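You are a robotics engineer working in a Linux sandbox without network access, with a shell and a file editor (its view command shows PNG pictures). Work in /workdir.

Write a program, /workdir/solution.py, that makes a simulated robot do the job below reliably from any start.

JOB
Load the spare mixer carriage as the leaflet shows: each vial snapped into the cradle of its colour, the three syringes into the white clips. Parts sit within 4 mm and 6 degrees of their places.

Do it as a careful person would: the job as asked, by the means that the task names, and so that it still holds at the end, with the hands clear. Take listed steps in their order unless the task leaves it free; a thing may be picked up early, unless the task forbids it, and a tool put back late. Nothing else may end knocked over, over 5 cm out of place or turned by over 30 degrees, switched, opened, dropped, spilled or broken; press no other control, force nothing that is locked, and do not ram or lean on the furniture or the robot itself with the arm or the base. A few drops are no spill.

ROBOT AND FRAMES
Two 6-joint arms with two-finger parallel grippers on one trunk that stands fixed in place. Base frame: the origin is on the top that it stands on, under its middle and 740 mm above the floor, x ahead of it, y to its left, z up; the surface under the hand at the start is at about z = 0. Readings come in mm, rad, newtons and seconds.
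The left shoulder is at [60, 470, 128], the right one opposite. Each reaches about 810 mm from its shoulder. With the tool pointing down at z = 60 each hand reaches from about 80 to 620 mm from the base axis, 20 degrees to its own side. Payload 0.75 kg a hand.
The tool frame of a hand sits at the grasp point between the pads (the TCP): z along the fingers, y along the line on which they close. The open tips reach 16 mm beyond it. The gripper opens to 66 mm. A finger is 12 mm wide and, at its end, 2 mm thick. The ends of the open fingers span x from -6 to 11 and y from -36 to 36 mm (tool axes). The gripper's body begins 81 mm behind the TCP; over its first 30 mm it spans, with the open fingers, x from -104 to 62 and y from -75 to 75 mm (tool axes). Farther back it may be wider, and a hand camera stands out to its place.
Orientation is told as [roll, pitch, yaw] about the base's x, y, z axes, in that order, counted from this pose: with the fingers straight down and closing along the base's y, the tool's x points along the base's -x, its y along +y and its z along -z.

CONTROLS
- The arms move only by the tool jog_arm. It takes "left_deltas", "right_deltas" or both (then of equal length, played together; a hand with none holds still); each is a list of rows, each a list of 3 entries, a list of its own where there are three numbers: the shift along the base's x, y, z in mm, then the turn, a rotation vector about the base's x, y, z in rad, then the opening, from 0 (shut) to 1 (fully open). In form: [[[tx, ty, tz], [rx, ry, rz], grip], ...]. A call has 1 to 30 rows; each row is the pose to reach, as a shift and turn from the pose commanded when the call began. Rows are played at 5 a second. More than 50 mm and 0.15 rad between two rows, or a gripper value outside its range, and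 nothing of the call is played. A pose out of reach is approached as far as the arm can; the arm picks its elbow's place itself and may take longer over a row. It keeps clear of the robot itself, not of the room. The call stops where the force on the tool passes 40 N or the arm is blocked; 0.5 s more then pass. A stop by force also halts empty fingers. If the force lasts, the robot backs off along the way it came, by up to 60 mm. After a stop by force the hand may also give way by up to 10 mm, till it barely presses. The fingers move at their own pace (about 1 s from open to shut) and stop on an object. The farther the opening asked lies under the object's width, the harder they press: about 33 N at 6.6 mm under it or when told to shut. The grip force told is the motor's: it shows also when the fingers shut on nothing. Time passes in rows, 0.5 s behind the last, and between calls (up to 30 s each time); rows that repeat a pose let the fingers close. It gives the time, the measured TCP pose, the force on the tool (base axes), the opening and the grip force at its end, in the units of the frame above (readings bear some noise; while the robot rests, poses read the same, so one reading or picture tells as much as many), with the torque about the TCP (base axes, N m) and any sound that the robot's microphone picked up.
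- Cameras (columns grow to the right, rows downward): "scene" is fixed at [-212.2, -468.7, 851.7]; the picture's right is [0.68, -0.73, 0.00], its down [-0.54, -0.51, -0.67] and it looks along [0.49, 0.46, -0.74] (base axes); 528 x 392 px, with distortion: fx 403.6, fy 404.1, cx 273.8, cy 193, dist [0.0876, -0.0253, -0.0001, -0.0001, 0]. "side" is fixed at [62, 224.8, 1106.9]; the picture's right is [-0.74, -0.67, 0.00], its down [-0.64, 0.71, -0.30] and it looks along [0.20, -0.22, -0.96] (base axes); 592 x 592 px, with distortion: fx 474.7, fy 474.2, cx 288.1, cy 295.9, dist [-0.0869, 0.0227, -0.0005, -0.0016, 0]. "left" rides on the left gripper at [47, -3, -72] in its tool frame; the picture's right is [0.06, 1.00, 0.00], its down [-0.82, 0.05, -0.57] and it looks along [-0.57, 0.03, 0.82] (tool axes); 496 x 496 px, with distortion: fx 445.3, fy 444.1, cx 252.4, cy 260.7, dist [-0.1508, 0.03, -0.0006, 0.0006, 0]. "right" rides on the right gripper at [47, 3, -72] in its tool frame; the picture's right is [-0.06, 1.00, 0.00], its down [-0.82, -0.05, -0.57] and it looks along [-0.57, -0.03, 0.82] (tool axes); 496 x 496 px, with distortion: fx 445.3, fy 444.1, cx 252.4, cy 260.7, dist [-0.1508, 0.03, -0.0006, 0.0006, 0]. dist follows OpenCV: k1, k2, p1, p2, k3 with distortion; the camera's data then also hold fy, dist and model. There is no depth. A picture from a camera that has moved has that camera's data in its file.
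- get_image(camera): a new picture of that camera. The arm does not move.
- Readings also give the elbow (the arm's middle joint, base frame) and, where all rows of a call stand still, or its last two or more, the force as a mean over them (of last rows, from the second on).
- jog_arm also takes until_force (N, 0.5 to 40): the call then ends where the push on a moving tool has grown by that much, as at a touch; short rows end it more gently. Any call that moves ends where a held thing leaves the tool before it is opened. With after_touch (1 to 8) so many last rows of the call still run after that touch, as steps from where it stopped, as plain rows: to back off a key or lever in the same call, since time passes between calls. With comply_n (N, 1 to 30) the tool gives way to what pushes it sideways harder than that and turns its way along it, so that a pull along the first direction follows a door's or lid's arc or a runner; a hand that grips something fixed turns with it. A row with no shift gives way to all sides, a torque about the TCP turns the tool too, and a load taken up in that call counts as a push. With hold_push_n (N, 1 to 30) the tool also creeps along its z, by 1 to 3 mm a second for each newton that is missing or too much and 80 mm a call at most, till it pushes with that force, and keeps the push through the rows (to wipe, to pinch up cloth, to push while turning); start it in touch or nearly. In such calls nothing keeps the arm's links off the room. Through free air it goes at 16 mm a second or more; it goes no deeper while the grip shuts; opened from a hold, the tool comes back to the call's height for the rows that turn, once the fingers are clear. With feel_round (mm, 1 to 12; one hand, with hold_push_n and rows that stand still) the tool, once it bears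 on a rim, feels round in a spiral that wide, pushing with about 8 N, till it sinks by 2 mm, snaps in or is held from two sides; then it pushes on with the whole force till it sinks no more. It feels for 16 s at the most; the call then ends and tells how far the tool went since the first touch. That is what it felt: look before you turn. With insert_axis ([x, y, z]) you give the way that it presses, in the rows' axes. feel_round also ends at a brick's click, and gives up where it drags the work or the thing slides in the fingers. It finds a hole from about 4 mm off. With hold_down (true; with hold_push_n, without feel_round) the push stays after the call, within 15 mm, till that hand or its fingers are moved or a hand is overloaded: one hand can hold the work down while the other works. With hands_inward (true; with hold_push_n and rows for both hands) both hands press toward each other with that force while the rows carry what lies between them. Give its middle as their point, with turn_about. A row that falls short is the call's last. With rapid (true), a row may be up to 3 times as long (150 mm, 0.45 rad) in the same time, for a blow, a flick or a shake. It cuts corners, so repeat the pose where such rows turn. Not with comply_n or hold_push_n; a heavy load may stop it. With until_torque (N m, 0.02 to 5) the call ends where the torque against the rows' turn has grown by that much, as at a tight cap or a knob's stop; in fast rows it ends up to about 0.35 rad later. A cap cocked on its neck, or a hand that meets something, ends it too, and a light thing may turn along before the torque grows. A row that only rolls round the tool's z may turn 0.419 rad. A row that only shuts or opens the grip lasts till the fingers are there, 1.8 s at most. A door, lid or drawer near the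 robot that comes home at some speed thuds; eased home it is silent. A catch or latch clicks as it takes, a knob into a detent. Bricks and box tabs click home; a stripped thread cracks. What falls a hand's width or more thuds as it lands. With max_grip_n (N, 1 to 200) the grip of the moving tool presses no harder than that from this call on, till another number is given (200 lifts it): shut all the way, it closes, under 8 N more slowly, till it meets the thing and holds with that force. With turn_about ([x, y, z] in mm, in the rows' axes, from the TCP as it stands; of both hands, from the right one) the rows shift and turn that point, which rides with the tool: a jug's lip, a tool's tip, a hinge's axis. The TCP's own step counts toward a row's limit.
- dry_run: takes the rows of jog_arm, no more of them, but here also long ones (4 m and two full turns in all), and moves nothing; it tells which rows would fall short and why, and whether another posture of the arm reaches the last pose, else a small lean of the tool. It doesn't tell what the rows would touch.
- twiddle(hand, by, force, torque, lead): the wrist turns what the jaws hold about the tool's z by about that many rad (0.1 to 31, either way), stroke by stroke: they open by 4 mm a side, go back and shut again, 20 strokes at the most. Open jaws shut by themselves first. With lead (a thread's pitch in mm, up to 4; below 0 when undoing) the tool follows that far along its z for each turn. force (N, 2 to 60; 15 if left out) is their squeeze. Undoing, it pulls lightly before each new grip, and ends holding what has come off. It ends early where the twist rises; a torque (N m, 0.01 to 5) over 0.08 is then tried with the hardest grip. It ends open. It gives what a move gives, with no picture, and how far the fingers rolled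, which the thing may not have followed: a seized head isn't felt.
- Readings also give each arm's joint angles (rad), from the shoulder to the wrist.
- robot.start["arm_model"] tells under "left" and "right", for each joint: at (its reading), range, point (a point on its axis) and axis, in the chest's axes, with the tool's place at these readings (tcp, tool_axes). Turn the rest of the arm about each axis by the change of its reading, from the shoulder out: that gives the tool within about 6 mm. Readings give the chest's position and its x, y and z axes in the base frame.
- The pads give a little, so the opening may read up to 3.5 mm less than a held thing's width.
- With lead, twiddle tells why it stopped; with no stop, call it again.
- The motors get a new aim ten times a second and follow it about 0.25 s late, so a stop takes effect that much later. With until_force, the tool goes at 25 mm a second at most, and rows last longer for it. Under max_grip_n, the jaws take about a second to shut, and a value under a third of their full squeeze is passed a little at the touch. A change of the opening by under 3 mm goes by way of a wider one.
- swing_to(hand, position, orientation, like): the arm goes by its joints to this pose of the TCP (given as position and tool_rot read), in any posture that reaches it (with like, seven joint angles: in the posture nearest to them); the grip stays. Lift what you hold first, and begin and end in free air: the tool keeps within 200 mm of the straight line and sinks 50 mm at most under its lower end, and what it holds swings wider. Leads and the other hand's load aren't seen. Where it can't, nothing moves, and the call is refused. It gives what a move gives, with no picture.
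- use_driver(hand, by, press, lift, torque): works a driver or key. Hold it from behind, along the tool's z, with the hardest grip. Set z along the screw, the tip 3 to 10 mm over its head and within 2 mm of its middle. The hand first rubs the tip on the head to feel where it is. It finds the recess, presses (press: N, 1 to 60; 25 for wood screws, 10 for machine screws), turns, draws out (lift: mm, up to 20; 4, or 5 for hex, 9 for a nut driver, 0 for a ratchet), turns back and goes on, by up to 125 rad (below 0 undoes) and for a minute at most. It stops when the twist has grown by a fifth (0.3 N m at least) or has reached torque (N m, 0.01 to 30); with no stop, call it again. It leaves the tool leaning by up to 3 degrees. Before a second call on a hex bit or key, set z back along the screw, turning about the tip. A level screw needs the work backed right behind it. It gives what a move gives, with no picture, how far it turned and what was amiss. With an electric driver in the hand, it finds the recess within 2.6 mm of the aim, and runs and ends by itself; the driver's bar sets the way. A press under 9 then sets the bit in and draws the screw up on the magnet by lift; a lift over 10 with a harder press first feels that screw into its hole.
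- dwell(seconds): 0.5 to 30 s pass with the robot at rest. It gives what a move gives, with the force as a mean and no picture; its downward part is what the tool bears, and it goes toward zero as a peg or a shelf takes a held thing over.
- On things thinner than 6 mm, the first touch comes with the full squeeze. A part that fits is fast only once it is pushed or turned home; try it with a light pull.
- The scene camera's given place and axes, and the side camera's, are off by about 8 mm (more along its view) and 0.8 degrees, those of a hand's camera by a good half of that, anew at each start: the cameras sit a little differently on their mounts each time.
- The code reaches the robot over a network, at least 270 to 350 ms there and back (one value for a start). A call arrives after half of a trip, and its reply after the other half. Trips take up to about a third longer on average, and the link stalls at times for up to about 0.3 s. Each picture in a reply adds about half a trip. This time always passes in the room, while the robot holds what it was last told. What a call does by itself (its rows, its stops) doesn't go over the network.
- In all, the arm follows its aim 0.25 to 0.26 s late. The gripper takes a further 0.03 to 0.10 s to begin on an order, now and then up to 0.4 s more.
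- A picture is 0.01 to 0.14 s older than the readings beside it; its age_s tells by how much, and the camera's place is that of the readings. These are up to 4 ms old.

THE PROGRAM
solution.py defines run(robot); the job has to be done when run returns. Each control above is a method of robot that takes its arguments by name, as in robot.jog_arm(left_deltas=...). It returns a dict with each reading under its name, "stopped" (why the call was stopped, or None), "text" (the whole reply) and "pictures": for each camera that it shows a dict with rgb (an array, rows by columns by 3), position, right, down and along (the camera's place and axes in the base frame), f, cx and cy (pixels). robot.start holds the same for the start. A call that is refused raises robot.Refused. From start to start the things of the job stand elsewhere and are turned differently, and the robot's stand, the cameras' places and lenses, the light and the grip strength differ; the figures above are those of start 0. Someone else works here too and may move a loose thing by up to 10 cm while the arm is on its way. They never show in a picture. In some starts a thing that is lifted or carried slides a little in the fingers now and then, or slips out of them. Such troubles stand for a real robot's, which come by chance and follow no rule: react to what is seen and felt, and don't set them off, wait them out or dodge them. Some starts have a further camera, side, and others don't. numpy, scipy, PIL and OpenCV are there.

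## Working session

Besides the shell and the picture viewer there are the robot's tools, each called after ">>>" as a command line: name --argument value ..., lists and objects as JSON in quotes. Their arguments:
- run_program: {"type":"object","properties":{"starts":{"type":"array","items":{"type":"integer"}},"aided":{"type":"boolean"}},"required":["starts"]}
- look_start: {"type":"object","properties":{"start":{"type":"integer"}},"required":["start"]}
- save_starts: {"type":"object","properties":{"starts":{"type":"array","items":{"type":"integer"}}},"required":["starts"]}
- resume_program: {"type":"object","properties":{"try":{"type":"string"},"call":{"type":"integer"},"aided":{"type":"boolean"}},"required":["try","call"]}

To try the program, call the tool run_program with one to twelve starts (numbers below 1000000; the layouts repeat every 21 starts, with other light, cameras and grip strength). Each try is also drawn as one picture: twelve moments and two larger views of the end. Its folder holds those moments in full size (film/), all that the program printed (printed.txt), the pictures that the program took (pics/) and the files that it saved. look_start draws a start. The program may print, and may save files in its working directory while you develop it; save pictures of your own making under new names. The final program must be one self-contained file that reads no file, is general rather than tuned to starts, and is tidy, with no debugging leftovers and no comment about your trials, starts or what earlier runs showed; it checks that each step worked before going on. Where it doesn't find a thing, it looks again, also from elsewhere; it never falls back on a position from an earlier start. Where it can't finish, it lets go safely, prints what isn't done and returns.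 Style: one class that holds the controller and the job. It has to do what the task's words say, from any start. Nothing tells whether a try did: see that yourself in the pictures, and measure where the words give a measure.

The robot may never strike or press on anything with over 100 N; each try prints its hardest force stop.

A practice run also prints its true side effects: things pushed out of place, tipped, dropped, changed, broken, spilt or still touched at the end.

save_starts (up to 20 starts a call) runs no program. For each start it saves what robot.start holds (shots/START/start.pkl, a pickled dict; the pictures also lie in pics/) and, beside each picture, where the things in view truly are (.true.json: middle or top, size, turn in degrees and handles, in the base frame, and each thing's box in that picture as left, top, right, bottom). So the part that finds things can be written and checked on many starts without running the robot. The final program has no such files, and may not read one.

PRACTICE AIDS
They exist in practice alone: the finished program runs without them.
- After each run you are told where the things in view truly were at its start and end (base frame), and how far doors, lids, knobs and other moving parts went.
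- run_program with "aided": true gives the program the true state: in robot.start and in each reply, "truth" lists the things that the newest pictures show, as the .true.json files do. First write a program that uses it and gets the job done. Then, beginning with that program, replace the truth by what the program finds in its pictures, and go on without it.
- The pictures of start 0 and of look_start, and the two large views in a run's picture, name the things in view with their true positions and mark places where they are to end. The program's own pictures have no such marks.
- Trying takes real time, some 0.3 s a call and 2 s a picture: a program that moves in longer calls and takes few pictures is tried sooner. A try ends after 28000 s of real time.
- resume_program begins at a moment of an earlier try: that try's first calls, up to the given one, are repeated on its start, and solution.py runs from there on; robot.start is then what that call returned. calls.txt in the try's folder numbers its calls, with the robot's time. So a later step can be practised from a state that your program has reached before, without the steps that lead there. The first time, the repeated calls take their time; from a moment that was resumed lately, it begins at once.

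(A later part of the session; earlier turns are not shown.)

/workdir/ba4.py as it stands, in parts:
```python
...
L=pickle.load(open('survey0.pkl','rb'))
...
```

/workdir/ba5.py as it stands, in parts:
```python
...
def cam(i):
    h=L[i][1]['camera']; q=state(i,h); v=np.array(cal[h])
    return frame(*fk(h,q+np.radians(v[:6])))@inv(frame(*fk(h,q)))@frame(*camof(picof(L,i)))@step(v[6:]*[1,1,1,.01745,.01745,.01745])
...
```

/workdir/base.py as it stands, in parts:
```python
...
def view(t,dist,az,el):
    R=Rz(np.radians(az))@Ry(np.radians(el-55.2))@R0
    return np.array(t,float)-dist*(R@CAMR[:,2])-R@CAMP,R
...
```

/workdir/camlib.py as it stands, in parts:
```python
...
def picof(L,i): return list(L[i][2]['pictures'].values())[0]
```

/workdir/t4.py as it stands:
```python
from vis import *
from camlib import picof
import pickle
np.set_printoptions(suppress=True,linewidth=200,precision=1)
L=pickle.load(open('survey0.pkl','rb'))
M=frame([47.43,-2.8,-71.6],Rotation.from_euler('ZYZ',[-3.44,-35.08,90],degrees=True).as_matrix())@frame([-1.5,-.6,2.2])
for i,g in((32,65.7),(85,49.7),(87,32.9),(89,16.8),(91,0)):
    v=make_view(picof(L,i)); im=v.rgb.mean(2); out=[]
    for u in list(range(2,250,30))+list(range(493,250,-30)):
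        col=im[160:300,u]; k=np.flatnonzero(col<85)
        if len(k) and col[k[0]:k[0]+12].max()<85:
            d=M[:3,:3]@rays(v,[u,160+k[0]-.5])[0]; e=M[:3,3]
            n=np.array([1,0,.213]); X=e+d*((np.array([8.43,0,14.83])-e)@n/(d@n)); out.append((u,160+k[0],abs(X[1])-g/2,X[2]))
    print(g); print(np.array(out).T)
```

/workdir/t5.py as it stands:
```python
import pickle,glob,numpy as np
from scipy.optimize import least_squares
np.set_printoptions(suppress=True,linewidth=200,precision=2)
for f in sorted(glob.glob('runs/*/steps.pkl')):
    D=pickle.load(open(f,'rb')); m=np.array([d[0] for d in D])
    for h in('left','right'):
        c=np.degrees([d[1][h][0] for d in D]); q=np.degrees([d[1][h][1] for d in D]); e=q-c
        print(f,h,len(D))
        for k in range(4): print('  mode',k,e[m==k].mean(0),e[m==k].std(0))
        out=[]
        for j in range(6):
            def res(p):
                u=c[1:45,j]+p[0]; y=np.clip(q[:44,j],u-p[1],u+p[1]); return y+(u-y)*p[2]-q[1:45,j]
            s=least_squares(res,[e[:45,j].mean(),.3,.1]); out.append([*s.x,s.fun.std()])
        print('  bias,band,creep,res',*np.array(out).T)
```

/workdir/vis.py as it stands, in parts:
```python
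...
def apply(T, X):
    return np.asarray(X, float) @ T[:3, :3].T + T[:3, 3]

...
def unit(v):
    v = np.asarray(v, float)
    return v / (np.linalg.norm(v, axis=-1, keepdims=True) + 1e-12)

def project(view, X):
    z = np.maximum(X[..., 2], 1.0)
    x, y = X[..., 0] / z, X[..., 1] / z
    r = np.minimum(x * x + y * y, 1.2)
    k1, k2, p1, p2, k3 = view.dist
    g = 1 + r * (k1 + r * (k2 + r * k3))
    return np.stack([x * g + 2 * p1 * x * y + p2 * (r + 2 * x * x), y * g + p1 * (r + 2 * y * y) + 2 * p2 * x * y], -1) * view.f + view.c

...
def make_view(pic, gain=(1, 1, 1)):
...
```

View /workdir/v/a.png

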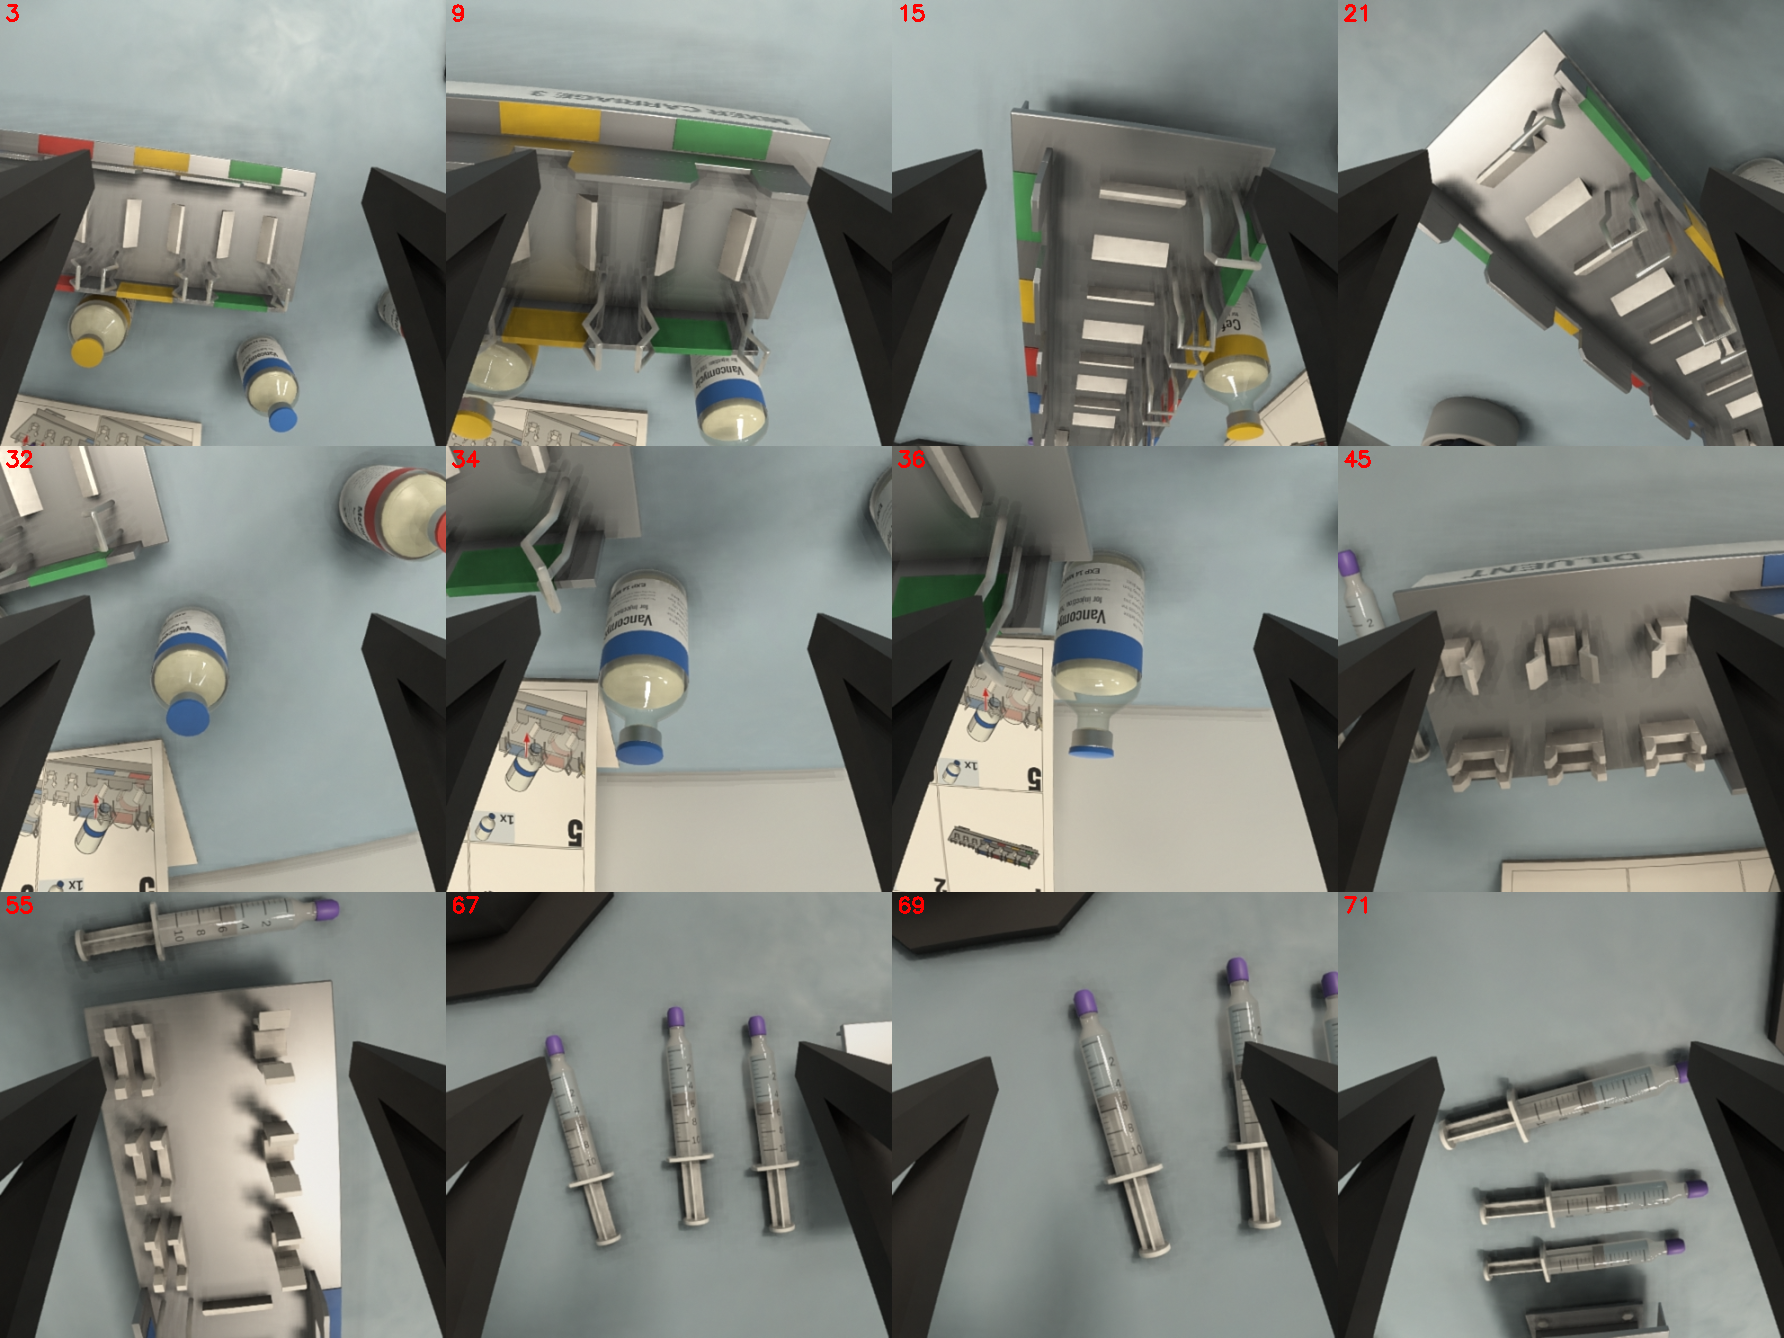

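View /workdir/start0/pics/000_scene.png

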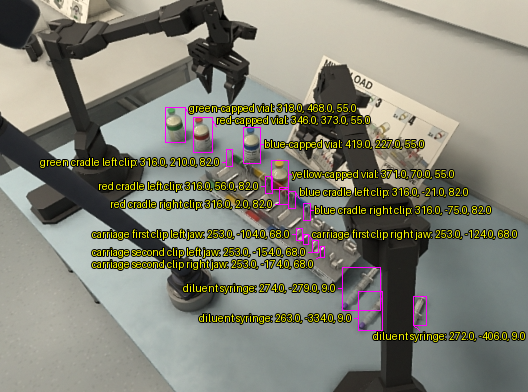

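```bash
cd /workdir; cat > z1.py <<'E'
from ba5 import *
def rect(i,o,ex,ey,w,h,s):
    v=make_view(picof(L,i)); u,t=np.meshgrid(np.arange(w*s)/s,np.arange(h*s)/s); X=np.array(o)+u[...,None]*ex+t[...,None]*ey
    return cv2.remap(picof(L,i)['rgb'][:,:,::-1],project(v,apply(inv(cam(i)),X)).astype('f4'),None,cv2.INTER_CUBIC)
tiles=[]
c=np.array([419,227,0.]); d=unit((cam(36)[:3,3]-c)*[1,1,0]); ex=np.cross([0,0,1],d)
tiles.append(rect(36,c-30*ex+[0,0,140],ex,np.array([0,0,-1]),60,160,6))
tiles.append(rect(69,[272-80*.985-25*.174,-406+80*.174-25*.985-27,8.5],np.array([-.174,.985,0]),np.array([.985,.174,0]),50,160,6))
im=picof(L,55)['rgb'][0:90,70:390,::-1]; tiles.append(cv2.resize(np.rot90(im).copy(),None,fx=3,fy=3,interpolation=cv2.INTER_CUBIC))
im=picof(L,71)['rgb'][170:450,100:420,::-1]; tiles.append(cv2.resize(np.rot90(im).copy(),None,fx=3,fy=3,interpolation=cv2.INTER_CUBIC))
cv2.imwrite('v/a.png',np.hstack(tiles))
E
python3 z1.py; ls runs/*; ls v
```

```text
runs/003_start0:
calls.txt
film
film.png
log.pkl
pics
printed.txt
solution.py

runs/004_start0:
calls.txt
film
film.png
log.pkl
pics
printed.txt
solution.py

runs/005_start0:
calls.txt
film
film.png
log.pkl
pics
printed.txt
solution.py

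runs/006_start3:
pics
printed.txt
solution.py
steps.pkl

runs/006_start9:
pics
printed.txt
solution.py
steps.pkl
a.png
m_left.png
m_right.png
m_scene.png
m_side.png
```

View /workdir/v/a.png

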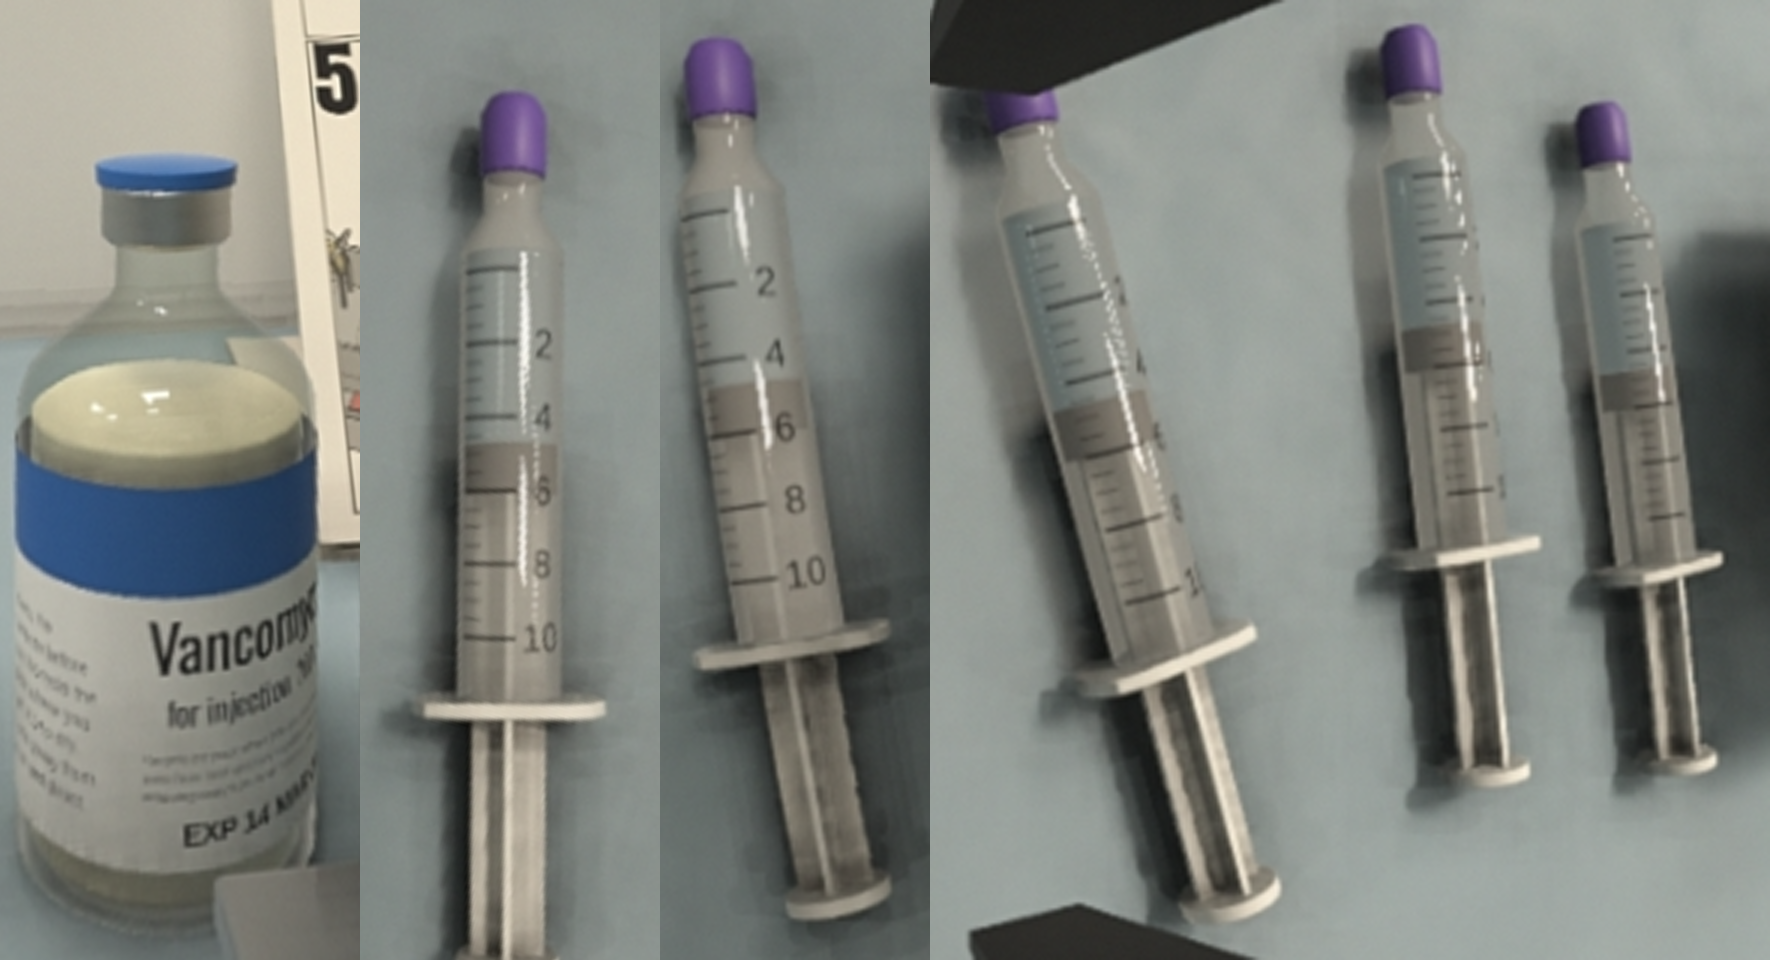

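```bash
cd /workdir; mkdir -p old src; mv ba0.py ba1.py ba3.py ba4.py t1.py t3.py t4.py t5.py old/
cat > src/a_geo.py <<'E'
"""Load the mixer carriage: each vial into the cradle of its colour, then the three syringes into the clips.

Lengths are in mm and angles in rad. Poses are 4 x 4 frames, in the base frame unless named otherwise.
"""
from itertools import combinations, product
from types import SimpleNamespace as Bag

import cv2
import numpy as np
from scipy.optimize import least_squares
from scipy.spatial.transform import Rotation

DEG = np.pi / 180
X, Y, Z = 0, 1, 2


# ---------------------------------------------------------------- frames

def rot(vector):
    return cv2.Rodrigues(np.array(vector, float))[0]


def rotvec(matrix):
    return Rotation.from_matrix(matrix).as_rotvec()


def frame(origin=(0, 0, 0), axes=np.eye(3)):
    origin = np.asarray(origin, float)
    T = np.zeros(origin.shape[:-1] + (4, 4)) + np.eye(4)
    T[..., :3, :3], T[..., :3, 3] = axes, origin
    return T


def spin(axis, angle):
    """Turn about a coordinate axis; an array of angles gives an array of frames."""
    T = np.zeros(np.shape(angle) + (4, 4)) + np.eye(4)
    i, j = (axis + 1) % 3, (axis + 2) % 3
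    T[..., i, i] = T[..., j, j] = np.cos(angle)
    T[..., j, i], T[..., i, j] = np.sin(angle), -np.sin(angle)
    return T


def inv(T):
    return frame(-T[:3, :3].T @ T[:3, 3], T[:3, :3].T)


def apply(T, points):
    points = np.asarray(points, float)
    if T.ndim == 2:
        return points @ T[:3, :3].T + T[:3, 3]
    return points @ T[:, :3, :3].transpose(0, 2, 1) + T[:, None, :3, 3]


def step(vector):
    return frame(vector[:3], rot(vector[3:]))


def unstep(T):
    return np.r_[T[:3, 3], rotvec(T[:3, :3])]


def raised(T, height):
    return frame((0, 0, height)) @ T


def length(vector):
    return np.linalg.norm(vector, axis=-1)


def unit(vector):
    vector = np.asarray(vector, float)
    return vector / (length(vector)[..., None] + 1e-12)


def along(origin, axis):
    """Frame with its z on the axis and its x as far downward as that allows."""
    z = unit(axis)
    y = unit(np.cross(z, (0, 0, -1) if abs(z[2]) < .99 else (1, 0, 0)))
    return frame(origin, np.c_[np.cross(y, z), y, z])


def spread(shift, turn):
    """Covariance of a pose in its own axes, from standard deviations in mm and degrees."""
    return np.diag(np.r_[np.ones(3) * shift, np.ones(3) * turn * DEG] ** 2)


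def carry_over(cov, T):
    """Covariance of the pose P @ T, given that of P."""
    back = T[:3, :3].T
    A = np.block([[back, back @ np.cross(np.eye(3), T[:3, 3]).T], [np.zeros((3, 3)), back]])
    return A @ cov @ A.T


# ---------------------------------------------------------------- arms

JOINT_LOW = np.array([-3.0, -1.76, .3, -3.0, .25, -3.02])
JOINT_HIGH = np.array([3.0, 1.18, 3.05, 3.0, 2.16, 3.02])
FRICTION = np.array([.33, .5, .55, .2, .2, .35]) * DEG
SOFTNESS = np.array([.13, .14, .125, .3, .3, .3]) * DEG       # give per N m
FULL_GAP = 66.0
PAD_X = 3.5                                                   # middle of the pads along the tool's x

# Balls (x, y, z, radius) that cover a finger (y counted from its pad), the hand and the links.
FINGER_BALLS = np.array([(x, y, z, r) for xs, y, z, r in (
    ((1, 7), 1, 12.6, 2), ((-1, 8), 3.5, 5, 3.5), ((-3, 8), 6.5, -5, 5.5), ((-5, 9), 10, -17, 7.5),
    ((-9, 11), 13.5, -32, 10), ((-13, 16), 16, -48, 12), ((-8, 10), 16, -62, 12)) for x in xs], float)
HAND_BALLS = np.array([(x, y, -84, 17) for x in (-8, 10) for y in (-60, -36, -12, 12, 36, 60)] + [
    (52, 0, -79, 13), (32, 0, -84, 8), (-84, 0, -112, 32), (-45, 0, -120, 22),
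    (0, 0, -115, 36), (0, 0, -155, 38), (0, 0, -200, 45)], float)
FOREARM_BALLS = np.array([(0, 0, z, r) for z, r in ((0, 55), (60, 38), (110, 36), (160, 38), (205, 40), (250, 42))], float)
UPPER_ARM_BALLS = np.array([(0, 0, z, r) for z, r in ((0, 65), (70, 45), (130, 36), (180, 36), (230, 40), (290, 55))], float)


def links(side, q):
    """Frames of the upper arm, the forearm and the tool; side is -1 for the left arm and 1 for the right."""
    upper = frame((60, -470 * side, 128)) @ spin(Z, side * q[..., 0]) @ spin(Y, q[..., 1])
    fore = upper @ frame((59.55, 0, 300)) @ spin(Y, q[..., 2])
    wrist = fore @ frame((0, 0, 300)) @ spin(Z, side * q[..., 3]) @ spin(Y, q[..., 4]) @ spin(Z, side * q[..., 5])
    return upper, fore, wrist @ frame((0, 0, 199.8))


def solve_joints(side, tool):
    """Joint angles for tool poses, elbow up and wrist bent forward; NaN where out of reach."""
    wrist = tool[..., :3, 3] - 199.8 * tool[..., :3, 2] - (60, -470 * side, 128)
    heading, far, upper = np.arctan2(wrist[..., 1], wrist[..., 0]), length(wrist), np.hypot(59.55, 300)
    lean = np.arctan2(length(wrist[..., :2]), wrist[..., 2])
    with np.errstate(invalid="ignore"):
        shoulder = lean - np.arccos((upper ** 2 + far ** 2 - 300 ** 2) / (2 * upper * far)) - np.arctan2(59.55, 300)
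        fore = lean + np.arccos((300 ** 2 + far ** 2 - upper ** 2) / (600 * far))
    M = spin(Y, -fore) @ spin(Z, -heading) @ tool
    return np.stack([side * heading, shoulder, fore - shoulder, side * np.arctan2(M[..., 1, 2], M[..., 0, 2]),
                     np.arccos(np.clip(M[..., 2, 2], -1, 1)), side * np.arctan2(M[..., 2, 1], -M[..., 2, 0])], -1)


def load_torques(side, q, weight, own=9.81):
    """Joint torques (N m) from a weight (N) at the TCP and from the arm's own masses."""
    def energy(q):
        upper, fore, tool = links(side, q)
        masses = (.8 * upper @ (40, 0, 204, 1) + 1.2 * fore @ (0, 0, 165, 1) + .75 * tool @ (-10, 0, -120, 1))
        return (own * masses[..., 2] + weight * tool[..., 2, 3]) / 1000
    return (energy(q)[..., None] - energy(q[..., None, :] + 1e-4 * np.eye(6))) / 1e-4


def nominal_mount(side):
    """The hand camera in the tool frame, as drawn."""
    return frame((47.43, 2.8 * side, -71.6)) @ spin(Z, 3.44 * DEG * side) @ spin(Y, -35.08 * DEG) @ spin(Z, 90 * DEG)


def hand_balls(gap):
    finger = FINGER_BALLS + (0, gap / 2, 0, 0)
    return np.r_[finger, finger * (1, -1, 1, 1), HAND_BALLS]


def placed(T, balls):
    centres = apply(T, balls[:, :3])
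    return np.concatenate([centres, np.broadcast_to(balls[:, 3:], centres.shape[:-1] + (1,))], -1)


def ball_gap(a, b):
    """Least distance between two sets of balls, for each posture."""
    apart = (a[..., :3] ** 2).sum(-1)[:, :, None] + (b[..., :3] ** 2).sum(-1)[:, None]
    apart = np.sqrt(np.maximum(apart - 2 * a[..., :3] @ b[..., :3].transpose(0, 2, 1), 0))
    return (apart - a[:, :, None, 3] - b[:, None, :, 3]).min((1, 2))


# ---------------------------------------------------------------- solids

def block(T, low, high):
    low, high = np.array(low, float), np.array(high, float)
    return Bag(into=inv(T @ frame((low + high) / 2)), half=(high - low) / 2)


def rod(T, radius, start, end):
    return Bag(into=inv(T @ frame((0, 0, (start + end) / 2))), half=np.array([radius, (end - start) / 2]))


def distance_to(solid, points):
    """Signed distance of points from a block or a rod."""
    x, y, z = np.abs(solid.into[:3, :3] @ points.reshape(-1, 3).T + solid.into[:3, 3:])
    over = np.array([np.hypot(x, y), z] if len(solid.half) == 2 else [x, y, z]) - solid.half[:, None]
    return (np.sqrt((np.maximum(over, 0) ** 2).sum(0)) + np.minimum(over.max(0), 0)).reshape(points.shape[:-1])


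TABLE = block(frame(), (-2000, -2000, -500), (2000, 2000, 0))
UNSEEN = block(frame(), (200, -2000, -500), (2000, 2000, 230))
ROBOT_BODY = [rod(frame(), 57, -50, 60), rod(along((0, 0, 0), (-159, 0, 555)), 42, 0, 760),
              rod(frame((60, 470, 0)), 118, -50, 25), rod(frame((60, -470, 0)), 118, -50, 25),
              rod(frame((60, 470, 0)), 88, -50, 90), rod(frame((60, -470, 0)), 88, -50, 90)]


E
cat > src/b_models.py <<'E'
# ---------------------------------------------------------------- what the things look like

COLOURS = ("green", "yellow", "red", "blue")                  # in the leaflet's order
CRADLE_Y = {colour: -77.0 * i for i, colour in enumerate(COLOURS)}
CLIP_Y = (-297.0, -347.0, -397.0)
TAG = (-88.4, 53.6)                                           # x and z of the flat colour tags


def outline(points, colour="", closed=True, pitch=2.0):
    """Edge samples (point, direction, colour) along a polygon."""
    points, samples = np.array(points, float), []
    for a, b in zip(points, np.roll(points, -1, 0) if closed else points[1:]):
        span = length(b - a)
        n = max(1, int(span / (pitch if span < 80 else 5)))
        samples += [(a + (b - a) * (i + 1) / (n + 1), (b - a) / span, colour) for i in range(n)]
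    return samples


def strand(points, colour="", pitch=2.0):
    return outline(points, colour, False, pitch)


def flat(x0, x1, y0, y1, z, colour=""):
    return outline([(x0, y0, z), (x1, y0, z), (x1, y1, z), (x0, y1, z)], colour)


def ring(z, radius, colour=""):
    angles = np.linspace(0, 2 * np.pi, int(24 + 2 * radius), endpoint=False)
    return [((radius * np.cos(a), radius * np.sin(a), z), (-np.sin(a), np.cos(a), 0), colour) for a in angles]


def packed(samples):
    return tuple(np.array(column) for column in zip(*samples))


def carriage_model():
    """The carriage. Its origin is on the table under the middle of the green cradle's wire clips."""
    edges = strand([(20.3, -268, 53), (20.3, -422.6, 53), (-95.7, -422.6, 53), (-95.7, 51.2, 53), (20.3, 51.2, 53)])
    walls = [(15.6, -266, 53, 20.4, 35, 82), (-80, -267, 53, -77.2, 36, 64.4)]
    walls += [(-80, y0, 53, -77.2, y1, 86) for y0, y1 in ((13, 36), (-64, -13), (-141, -90), (-218, -167), (-267, -244))]
    wires, spots = [], []
    for colour, y in CRADLE_Y.items():
        edges += flat(-95.6, -81.2, y - 22, y + 22, 53.6, colour) + flat(15.6, 20.4, y - 21.9, y + 21.9, 82.9, colour)
        spots += [((x, y + d, z), colour) for x, z in ((-91, 53), (-86, 53), (18, 82)) for d in (-16, -6, 6, 16)]
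        for x in (15.6, 20.4):
            edges += strand([(x, y - 21.9, 82.9), (x, y - 21.9, 60.9), (x, y + 21.9, 60.9), (x, y + 21.9, 82.9)], colour)
        for x in (-80.1, -77.2):
            edges += strand([(x, y - 12.7, 80), (x, y - 12.7, 64.5), (x, y + 12.7, 64.5), (x, y + 12.7, 80)])
            edges += strand([(x, y + 17, 86.5), (x, y + 32, 86.5)]) + strand([(x, y - 17, 86.5), (x, y - 32, 86.5)])
        for s in (-1, 1):
            foot, ridge, back = y + s * 12.1, y + s * 20.45, y + s * 23.1
            edges += outline([(-54.2, foot, 52.8), (-14.1, foot, 52.8), (-14.1, ridge, 61.1), (-54.2, ridge, 61.1)])
            edges += strand([(-54.2, back, 60.6), (-14.1, back, 60.6)])
            wires.append((-10, y + s * 26 - 5, 53, 10, y + s * 26 + 5, 105))
    for y in CLIP_Y:
        edges += flat(-70.15, -56, y - 6, y + 6, 65.4)
        walls.append((-70, y - 6, 53, -56, y + 6, 65))
        for s in (-1, 1):
            knee, lip = y + s * 7, y + s * 14.4
            edges += outline([(-69.2, knee, 79.8), (-69.2, lip, 86.9), (-56.9, lip, 86.9), (-56.9, knee, 79.8)])
            walls.append((-69, y + s * 10 - 2, 53, -57, y + s * 10 + 2, 80))
            wires.append((-69, y + s * 11 - 4, 53, -57, y + s * 11 + 4, 87))
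        for x0, x1 in ((-10.7, -5.55), (1.0, 6.15)):
            walls.append((x0, y - 15, 53, x1, y + 15, 65))
            for s in (-1, 1):
                inner, outer = y + s * 11.5, y + s * 15
                walls.append((x0, y + s * 12.2 - 2.8, 53, x1, y + s * 12.2 + 2.8, 76.5))
                edges += strand([(x0, outer, 76.8), (x1, outer, 76.8)])
                for x in (x0, x1):
                    edges += strand([(x, inner, 76.8), (x, outer, 76.8), (x, outer, 60)])
            for x in (x0, x1):
                edges += strand([(x, y - 8.9, 65.5), (x, y + 8.9, 65.5)])
    return Bag(edges=packed(edges), walls=np.array(walls, float), spots=packed(spots),
               boxes=[(-100, -424, -50, 22, 53, 54)] + walls + wires,
               hull=[(-100, -424, -50, 22, 53, 54), (-81, -413, -50, 21, 37, 87), (-10, -262, -50, 10, 31, 105)])


def part_shape(profile, edges, rods, **figures):
    """A turned part with its z towards the coloured head; profile rows are (z, radius, colour from there on)."""
    sides = [(z0 + (z1 - z0) * t, r0 + (r1 - r0) * t, (r1 - r0) / (z1 - z0), colour)
             for (z0, r0, colour), (z1, r1, _) in zip(profile, profile[1:]) if z1 - z0 > 1
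             for t in np.linspace(0, 1, max(3, int((z1 - z0) / 1.5) + 2))[1:-1]]
    balls = [(0, 0, z, r * 1.08) for r, a, b in rods
             for z in np.linspace(min(a + .6 * r, (a + b) / 2), max(b - .6 * r, (a + b) / 2), int((b - a) / (r + 3)) + 1)]
    return Bag(profile=np.array([row[:2] for row in profile], float).T, sides=packed(sides), edges=packed(edges),
               rods=rods, balls=np.array(balls), **figures)


CARRIAGE = carriage_model()

# The vial's origin is 45 mm above its bottom.
VIAL = part_shape(
    profile=[(-45, 22, ""), (-44, 24.5, ""), (7, 24.5, "own"), (23, 24.5, ""), (29, 24, ""), (36, 19, ""),
             (43, 9, ""), (55, 8.5, ""), (55.1, 10.5, ""), (62.5, 10.5, ""), (62.6, 11.5, "own"), (65.5, 11.5, "")],
    edges=ring(-36, 24.5) + ring(7, 24.5, "own") + ring(23, 24.5, "own") + ring(55.1, 10.5)
    + ring(62.6, 11.5, "own") + ring(65.5, 11.5, "own"),
    rods=[(24.5, -45, 36), (12, 36, 66)], radius=24.5, head=64.5, head_size=11.5, foot=45.0)

# The syringe's origin is the middle of its flange, whose wings lie along y.
FLANGE = [(-8.5, -9), (-8.5, 9), (-4, 15.5), (4, 15.5), (8.5, 9), (8.5, -9), (4, -15.5), (-4, -15.5)]
SYRINGE = part_shape(
    profile=[(-42.5, 8.5, ""), (-40.4, 8.5, ""), (-40.3, 6.2, ""), (-1.3, 6.2, ""), (-1.2, 8.5, ""), (75.5, 8.5, ""),
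             (83, 4.7, ""), (88, 4.7, ""), (88.1, 5.5, "own"), (97, 5.3, "own"), (101.5, 3.5, "")],
    edges=ring(-42.5, 8.5) + ring(-40.4, 8.5) + ring(88.1, 5.5, "own") + ring(101.5, 3.5, "own")
    + outline([(x, y, -1.2) for x, y in FLANGE], pitch=1) + outline([(x, y, 1.2) for x, y in FLANGE], pitch=1),
    rods=[(8.5, -42.5, 101.5), (15.5, -1.5, 1.5)], radius=8.5, head=94.5, head_size=6.8, foot=42.5)


def behind_walls(eye, points, walls):
    sight = eye - points
    sight = np.where(np.abs(sight) < 1e-6, 1e-6, sight)[:, None]
    a, b = (walls[:, :3] + .3 - points[:, None]) / sight, (walls[:, 3:] - .3 - points[:, None]) / sight
    return (np.maximum(np.minimum(a, b).max(2), 0) < np.minimum(np.maximum(a, b).min(2), 1)).any(1)


def carriage_edges(eye):
    """The carriage's edges that show from the eye, which is given in the carriage's frame."""
    keep = ~behind_walls(eye, CARRIAGE.edges[0], CARRIAGE.walls)
    return tuple(column[keep] for column in CARRIAGE.edges)


def part_edges(shape, colour, eye):
    """A part's contour and rims that show from the eye, which is given in the part's frame."""
    z, radius, slope, names = shape.sides
    cosine = (radius + slope * (eye[2] - z)) / (length(eye[:2]) + 1e-6)
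    groups = [shape.edges]
    for s in (-1, 1):
        angle = np.arctan2(eye[1], eye[0]) + s * np.arccos(np.clip(cosine, -1, 1))
        out, real = np.c_[np.cos(angle), np.sin(angle)], np.abs(cosine) < .95
        groups.append((np.c_[out * radius[:, None], z][real], unit(np.c_[out * slope[:, None], z * 0 + 1])[real], names[real]))
    points, directions, names = (np.concatenate(column) for column in zip(*groups))
    sight = points[:, None] + unit(eye - points)[:, None] * np.geomspace(.7, 70, 16)[:, None]
    keep = (length(sight[..., :2]) > np.interp(sight[..., 2], *shape.profile, 0, 0) - .3).all(1)
    return points[keep], directions[keep], np.where(names == "own", colour, "")[keep]


def finger_corners(gap, s):
    corners = np.array([(-20.7, 5.62, -40), (-.69, 0, 14.5), (9.06, 0, 14.6), (9.03, 1.88, 14.8), (15.9, 17.53, -20)])
    return (corners + (0, gap / 2, 0)) * (1, s, 1)


def finger_edges(gap):
    return packed(strand(finger_corners(gap, 1), pitch=1) + strand(finger_corners(gap, -1), pitch=1))


E
cat > src/c_vision.py <<'E'
# ---------------------------------------------------------------- pictures

# Middle hue, half width of the hue range and least saturation of each paint.
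PAINTS = {"green": (135, 35, .3), "yellow": (45, 15, .5), "red": (0, 17, .42), "blue": (217, 18, .42), "purple": (270, 24, .28)}


def make_view(picture, gain=(1, 1, 1)):
    rgb = cv2.GaussianBlur(np.asarray(picture["rgb"], np.float32), (0, 0), .7) * np.float32(gain)
    hue, saturation, value = cv2.split(cv2.cvtColor(rgb, cv2.COLOR_RGB2HSV))
    paint = {}
    for name, (middle, half, least) in PAINTS.items():
        paint[name] = (np.clip((half - np.abs((hue - middle + 180) % 360 - 180)) / 5 + .5, 0, 1)
                       * np.clip((saturation - least) / .12 + .5, 0, 1) * np.clip((saturation * value - 10) / 8, 0, 1))
    return Bag(rgb=rgb, paint=paint, free=np.ones(rgb.shape[:2], np.float32), ridges={}, size=np.array(rgb.shape[1::-1]),
               focal=np.array([picture["f"], picture.get("fy", picture["f"])]),
               centre=np.array([picture["cx"], picture["cy"]]), lens=np.array(picture.get("dist", np.zeros(5)), float))


def project(view, points):
    """Pixels of points given in the camera's frame."""
    depth = np.maximum(points[..., 2], 1.0)
    x, y = points[..., 0] / depth, points[..., 1] / depth
    r = np.minimum(x * x + y * y, 1.2)
    k1, k2, p1, p2, k3 = view.lens
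    bulge = 1 + r * (k1 + r * (k2 + r * k3)) + 2 * np.clip(p1 * y + p2 * x, -.01, .01)
    return np.stack([x * bulge + p2 * r, y * bulge + p1 * r], -1) * view.focal + view.centre


def rays(view, pixels):
    K = np.array([[view.focal[0], 0, view.centre[0]], [0, view.focal[1], view.centre[1]], [0, 0, 1]])
    flat_rays = cv2.undistortPoints(np.array(pixels, float).reshape(-1, 1, 2), K, view.lens).reshape(-1, 2)
    return unit(np.c_[flat_rays, np.ones(len(flat_rays))])


def at_height(view, pixel, z):
    """The point at height z that shows in this pixel."""
    ray, eye = view.camera[:3, :3] @ rays(view, pixel)[0], view.camera[:3, 3]
    return eye + ray * (z - eye[2]) / min(ray[2], -1e-3)


def sample(image, pixels):
    pixels = np.asarray(pixels, np.float32)
    values = cv2.remap(image, pixels.reshape(len(pixels), -1, 2), None, cv2.INTER_LINEAR, borderMode=cv2.BORDER_REPLICATE)
    return values.reshape(pixels.shape[:-1] + image.shape[2:])


def in_sight(view, points):
    """Pixels of points in the camera's frame, and which of them lie in the picture's uncovered part."""
    pixels = project(view, points)
    keep = (points[:, 2] > 20) & (pixels > 4).all(1) & (pixels < view.size - 5).all(1)
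    column, row = pixels[keep].round().astype(int).T
    keep[keep] = view.free[row, column] > .5
    return pixels, keep


def cover(view, points):
    """Mark as hidden what lies behind the hull of these points in the camera's frame."""
    points = points[points[:, 2] > 15]
    if len(points) > 2:
        hull = cv2.convexHull(project(view, points).round().astype(np.int32))
        cv2.fillConvexPoly(view.free, hull, 0)
        cv2.polylines(view.free, [hull], True, 0, 9)


def blobs(view, colour):
    """Middle and area of each patch of a paint."""
    _, _, stats, middles = cv2.connectedComponentsWithStats((view.paint[colour] * view.free > .5).astype(np.uint8))
    return [(middle, area) for middle, area in zip(middles[1:], stats[1:, 4]) if area >= 15]


def visible_edges(view, T, edges):
    points, directions, colours = edges(inv(T)[:3, 3])
    seen = apply(T, points)
    pixels, keep = in_sight(view, seen)
    tangent = project(view, apply(T, points + .5 * directions)) - pixels
    keep &= length(tangent) * seen[:, 2] > .12 * view.focal[0]
    tangent = unit(tangent[keep])
    return points[keep], colours[keep], pixels[keep], np.c_[-tangent[:, 1], tangent[:, 0]]


def edge_offsets(view, pixels, normals, colours, reach):
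    """For each edge sample, how far along its normal the picture's edge lies, and how clear that edge is."""
    s = np.arange(-reach - 3, reach + 3.01, .5)
    line = pixels[:, None] + s[:, None] * normals[:, None]
    aside = np.c_[normals[:, 1], -normals[:, 0]][:, None]
    profile = sum(sample(view.rgb, line + k * aside) for k in (-1.2, 0, 1.2)) / 3
    slope = length(profile[:, 2:] - profile[:, :-2]) / (profile[:, 1:-1].mean(2) + 60) * 100
    before, here, after, s = slope[:, 3:-5], slope[:, 4:-4], slope[:, 5:-3], s[5:-5]
    merit = ((here >= before) & (here > after)) * np.clip((here - 1.5) / (here + 4), 0, 1)
    for name in set(colours) - {""}:
        paint = sample(view.paint[name], line[colours == name])
        merit[colours == name] *= 1.6 * np.abs(paint[:, 10:] - paint[:, :-10])
    best = np.arange(len(pixels)), (merit * np.exp(-.5 * (s / (.7 * reach)) ** 2)).argmax(1)
    a, b, c = before[best], here[best], after[best]
    return s[best[1]] + .5 * np.clip(.5 * (a - c) / np.minimum(a - 2 * b + c, -1e-6), -.5, .5), merit[best]


def edge_jacobian(view, T, points, normals):
    pixels = project(view, apply(T, points))
    moves = np.stack([((project(view, apply(T, points + .01 * e)) - pixels) * normals).sum(1) / .01 for e in np.eye(3)], 1)
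    return np.c_[moves, np.cross(points, moves)]


def refine(view, T, edges, prior, cov, reaches=(7, 5, 4, 3, 2, 2)):
    """Pull a model's pose T, in the camera's frame, onto the picture's edges."""
    stiffness = np.linalg.inv(cov)
    for reach in reaches:
        points, colours, pixels, normals = visible_edges(view, T, edges)
        if len(points) < 12:
            return None
        offsets, merit = edge_offsets(view, pixels, normals, colours, reach)
        J, away, change = edge_jacobian(view, T, points, normals), unstep(inv(prior) @ T), np.zeros(6)
        for scale in (1.0, .6, .4):
            weight = merit / (1 + ((offsets - J @ change) / (scale * reach)) ** 2) ** 2
            info = J.T @ (J * weight[:, None])
            change = np.linalg.solve(info + stiffness, J.T @ (weight * offsets) - stiffness @ away)
        T = T @ step(change)
    slack = np.hypot(.6, .25 * view.focal[0] / apply(T, points)[:, 2])
    agree = merit * np.exp(-.5 * ((offsets - J @ change) / slack) ** 2)
    away, painted = unstep(inv(prior) @ T), colours != ""
    return Bag(T=T, info=info, support=agree.sum(), share=agree.mean(), surprise=away @ stiffness @ away,
               painted=agree[painted].sum() / max(painted.sum(), 8))


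def ridge_maps(view, colour):
    """Half-size maps of the picture's edges, one for each of eight directions."""
    if colour not in view.ridges:
        grey = cv2.GaussianBlur(view.paint[colour], (0, 0), .8) * 40 if colour else np.log(view.rgb.mean(2) + 60) * 173
        gx, gy = cv2.Sobel(grey, cv2.CV_32F, 1, 0) / 8, cv2.Sobel(grey, cv2.CV_32F, 0, 1) / 8
        size, angle = np.hypot(gx, gy), np.arctan2(gy, gx)
        crest = size > .7 * cv2.dilate(size, np.ones((3, 3)))
        size = np.clip((size - 1.5) / (size + 4), 0, 1) * crest * view.free * (2 if colour else 1)
        view.ridges[colour] = []
        for k in range(8):
            ridge = cv2.dilate(size * cv2.pow(np.cos(angle - k * np.pi / 8), 8), np.ones((3, 3)))
            ridge = cv2.resize(ridge, None, fx=.5, fy=.5, interpolation=cv2.INTER_AREA)
            view.ridges[colour].append(np.pad(cv2.GaussianBlur(ridge, (0, 0), 1.0), 100))
    return view.ridges[colour]


def shift_scores(view, pixels, normals, colours, radius):
    pad = int(radius) // 2 + 1
    directions = np.round(np.arctan2(normals[:, 1], normals[:, 0]) / np.pi * 8).astype(int) % 8
    total = np.zeros((2 * pad + 1,) * 2, np.float32)
    for (u, v), k, colour in zip(np.round(pixels / 2 - .25).astype(int) + 100, directions, colours):
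        total += ridge_maps(view, colour)[k][v - pad:v + pad + 1, u - pad:u + pad + 1]
    return total


def locate(view, prior, cov, edges, radius, guesses=None, tries=3):
    """Search the picture for a model within radius pixels of each guess, and refine the best matches."""
    found = []
    for T in guesses or [prior]:
        points, colours, pixels, normals = visible_edges(view, T, edges)
        if len(points) >= 12:
            axis, score = unit(apply(T, points.mean(0))), shift_scores(view, pixels, normals, colours, radius)
            for v, u in np.argwhere((score == cv2.dilate(score, np.ones((5, 5)))) & (score > .7 * score.max())):
                found.append((score[v, u], 2.0 * (np.array([u, v]) - len(score) // 2), T, axis, points))
    starts = []
    for _, shift, T, axis, points in sorted(found, key=lambda match: -match[0])[:40]:
        T = frame(axes=rot(np.cross(axis, rays(view, project(view, axis * 100) + shift)[0]))) @ T
        pixels = project(view, apply(T, points))
        if len(starts) < tries and all(length(project(view, apply(S, points)) - pixels).mean() > 5 for S in starts):
            starts.append(T)
    fits = [fit for fit in (refine(view, T, edges, prior, cov) for T in starts + [prior]) if fit]
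    return max(fits, key=lambda fit: fit.support - fit.surprise, default=None)


E
cat > dv.py <<'E'
import cv2,numpy as np
from main import *
def draw(view,items,s=2,label=''):
    im=cv2.resize(np.clip(view.rgb,0,255).astype('u1')[:,:,::-1],None,fx=s,fy=s,interpolation=cv2.INTER_CUBIC if s>1 else cv2.INTER_AREA).copy()
    for T,edges,col in items:
        P,C,uv,n=visible_edges(view,T,edges)
        for u in uv:
            c=tuple(((u+.5)*s-.5).round().astype(int).tolist()); cv2.circle(im,c,1 if s>1.2 else 0,col,-1)
    cv2.putText(im,label,(4,14),0,.45,(0,0,255),1)
    return im
def mont(ims,n,path='v/a.png'):
    ims=list(ims)
    while len(ims)%n: ims.append(ims[0]*0)
    cv2.imwrite(path,np.vstack([np.hstack(ims[i:i+n]) for i in range(0,len(ims),n)]))
np.set_printoptions(suppress=True,linewidth=200,precision=2)
D6=np.array([1,1,1,1/DEG,1/DEG,1/DEG])
E
cat src/a_geo.py src/b_models.py src/c_vision.py > main.py
cat > z2.py <<'E'
from ba5 import cam,L,picof
from dv import *
from functools import partial
import time
ims=[]
jobs=[(i,VIAL,'blue',frame((419,227,45)),spread((8,8,1),.3)) for i in(3,32,34,36)]
for i in (67,69,71,55):
    for c,a in(((272,-406),10),((263,-334),0),((274,-279),2)):
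        ax=-np.array([np.cos(a*DEG),np.sin(a*DEG),0]); jobs.append((i,SYRINGE,'purple',along(np.r_[c,8.5]-29.5*ax,ax),spread((1,8,8),(5,.3,.3))))
V={};I={}
for i,sh,col,P,cov in jobs:
    if i not in V:
        v=V[i]=make_view(picof(L,i)); I[i]=[]; s=-1 if L[i][1]['camera']=='left' else 1
        M=nominal_mount(s)@(frame((0,0,-8)) if s>0 else frame((-1,-.6,2.7)))
        for k in(-1,1): cover(v,apply(inv(M),packed(outline(finger_corners(66,k)))[0]))
    t=time.time(); e=partial(part_edges,sh,col); f=locate(V[i],inv(cam(i))@P,cov,e,20)
    if f: print(i,unstep(inv(P)@cam(i)@f.T)*D6,'share %.2f painted %.2f sup %.0f'%(f.share,f.painted,f.support),round(time.time()-t,2)); I[i].append((f.T,e,(0,0,255)))
mont([draw(V[i],I[i],1.8) for i in(34,36,69,71)],2)
E
python3 z2.py
```

```text
3 [-2.62  2.93  1.65 -0.21  0.14 -0.  ] share 0.65 painted 0.77 sup 216 0.07
32 [-3.06  4.26  1.91  0.13  0.03  0.  ] share 0.54 painted 0.65 sup 169 0.07
34 [-2.61  3.25  0.88  0.01 -0.09  0.  ] share 0.48 painted 0.57 sup 166 0.07
36 [ 1.1   1.99 -0.46 -0.14  0.18 -0.  ] share 0.47 painted 0.68 sup 155 0.07
67 [-0.24 -1.49  0.12  0.18  0.4  -0.  ] share 0.52 painted 0.60 sup 194 0.07
67 [-0.27 -2.39  0.18 -0.02  0.45  0.  ] share 0.48 painted 0.66 sup 181 0.04
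67 [ 1.26 -3.17  0.04  0.21  0.18 -0.  ] share 0.52 painted 0.71 sup 200 0.04
69 [ 1.3  -1.93  0.29  0.37 -0.12 -0.  ] share 0.51 painted 0.59 sup 194 0.07
69 [-0.97 -2.97 -0.21  0.14  0.26 -0.  ] share 0.50 painted 0.68 sup 150 0.04
69 [ 0.01 -4.01 -0.52  0.24  0.02  0.  ] share 0.65 painted 0.80 sup 37 0.02
71 [ 0.9  -3.07  0.53  0.78  0.1  -0.01] share 0.42 painted 0.59 sup 157 0.07
71 [ 0.63 -3.71  0.79  1.02 -0.01  0.01] share 0.41 painted 0.64 sup 159 0.03
71 [ 0.12 -4.33  0.11  1.28  0.24 -0.  ] share 0.49 painted 0.73 sup 182 0.03
55 [-0.29 -0.74  0.49  0.19  0.43 -0.  ] share 0.50 painted 0.61 sup 195 0.07
```

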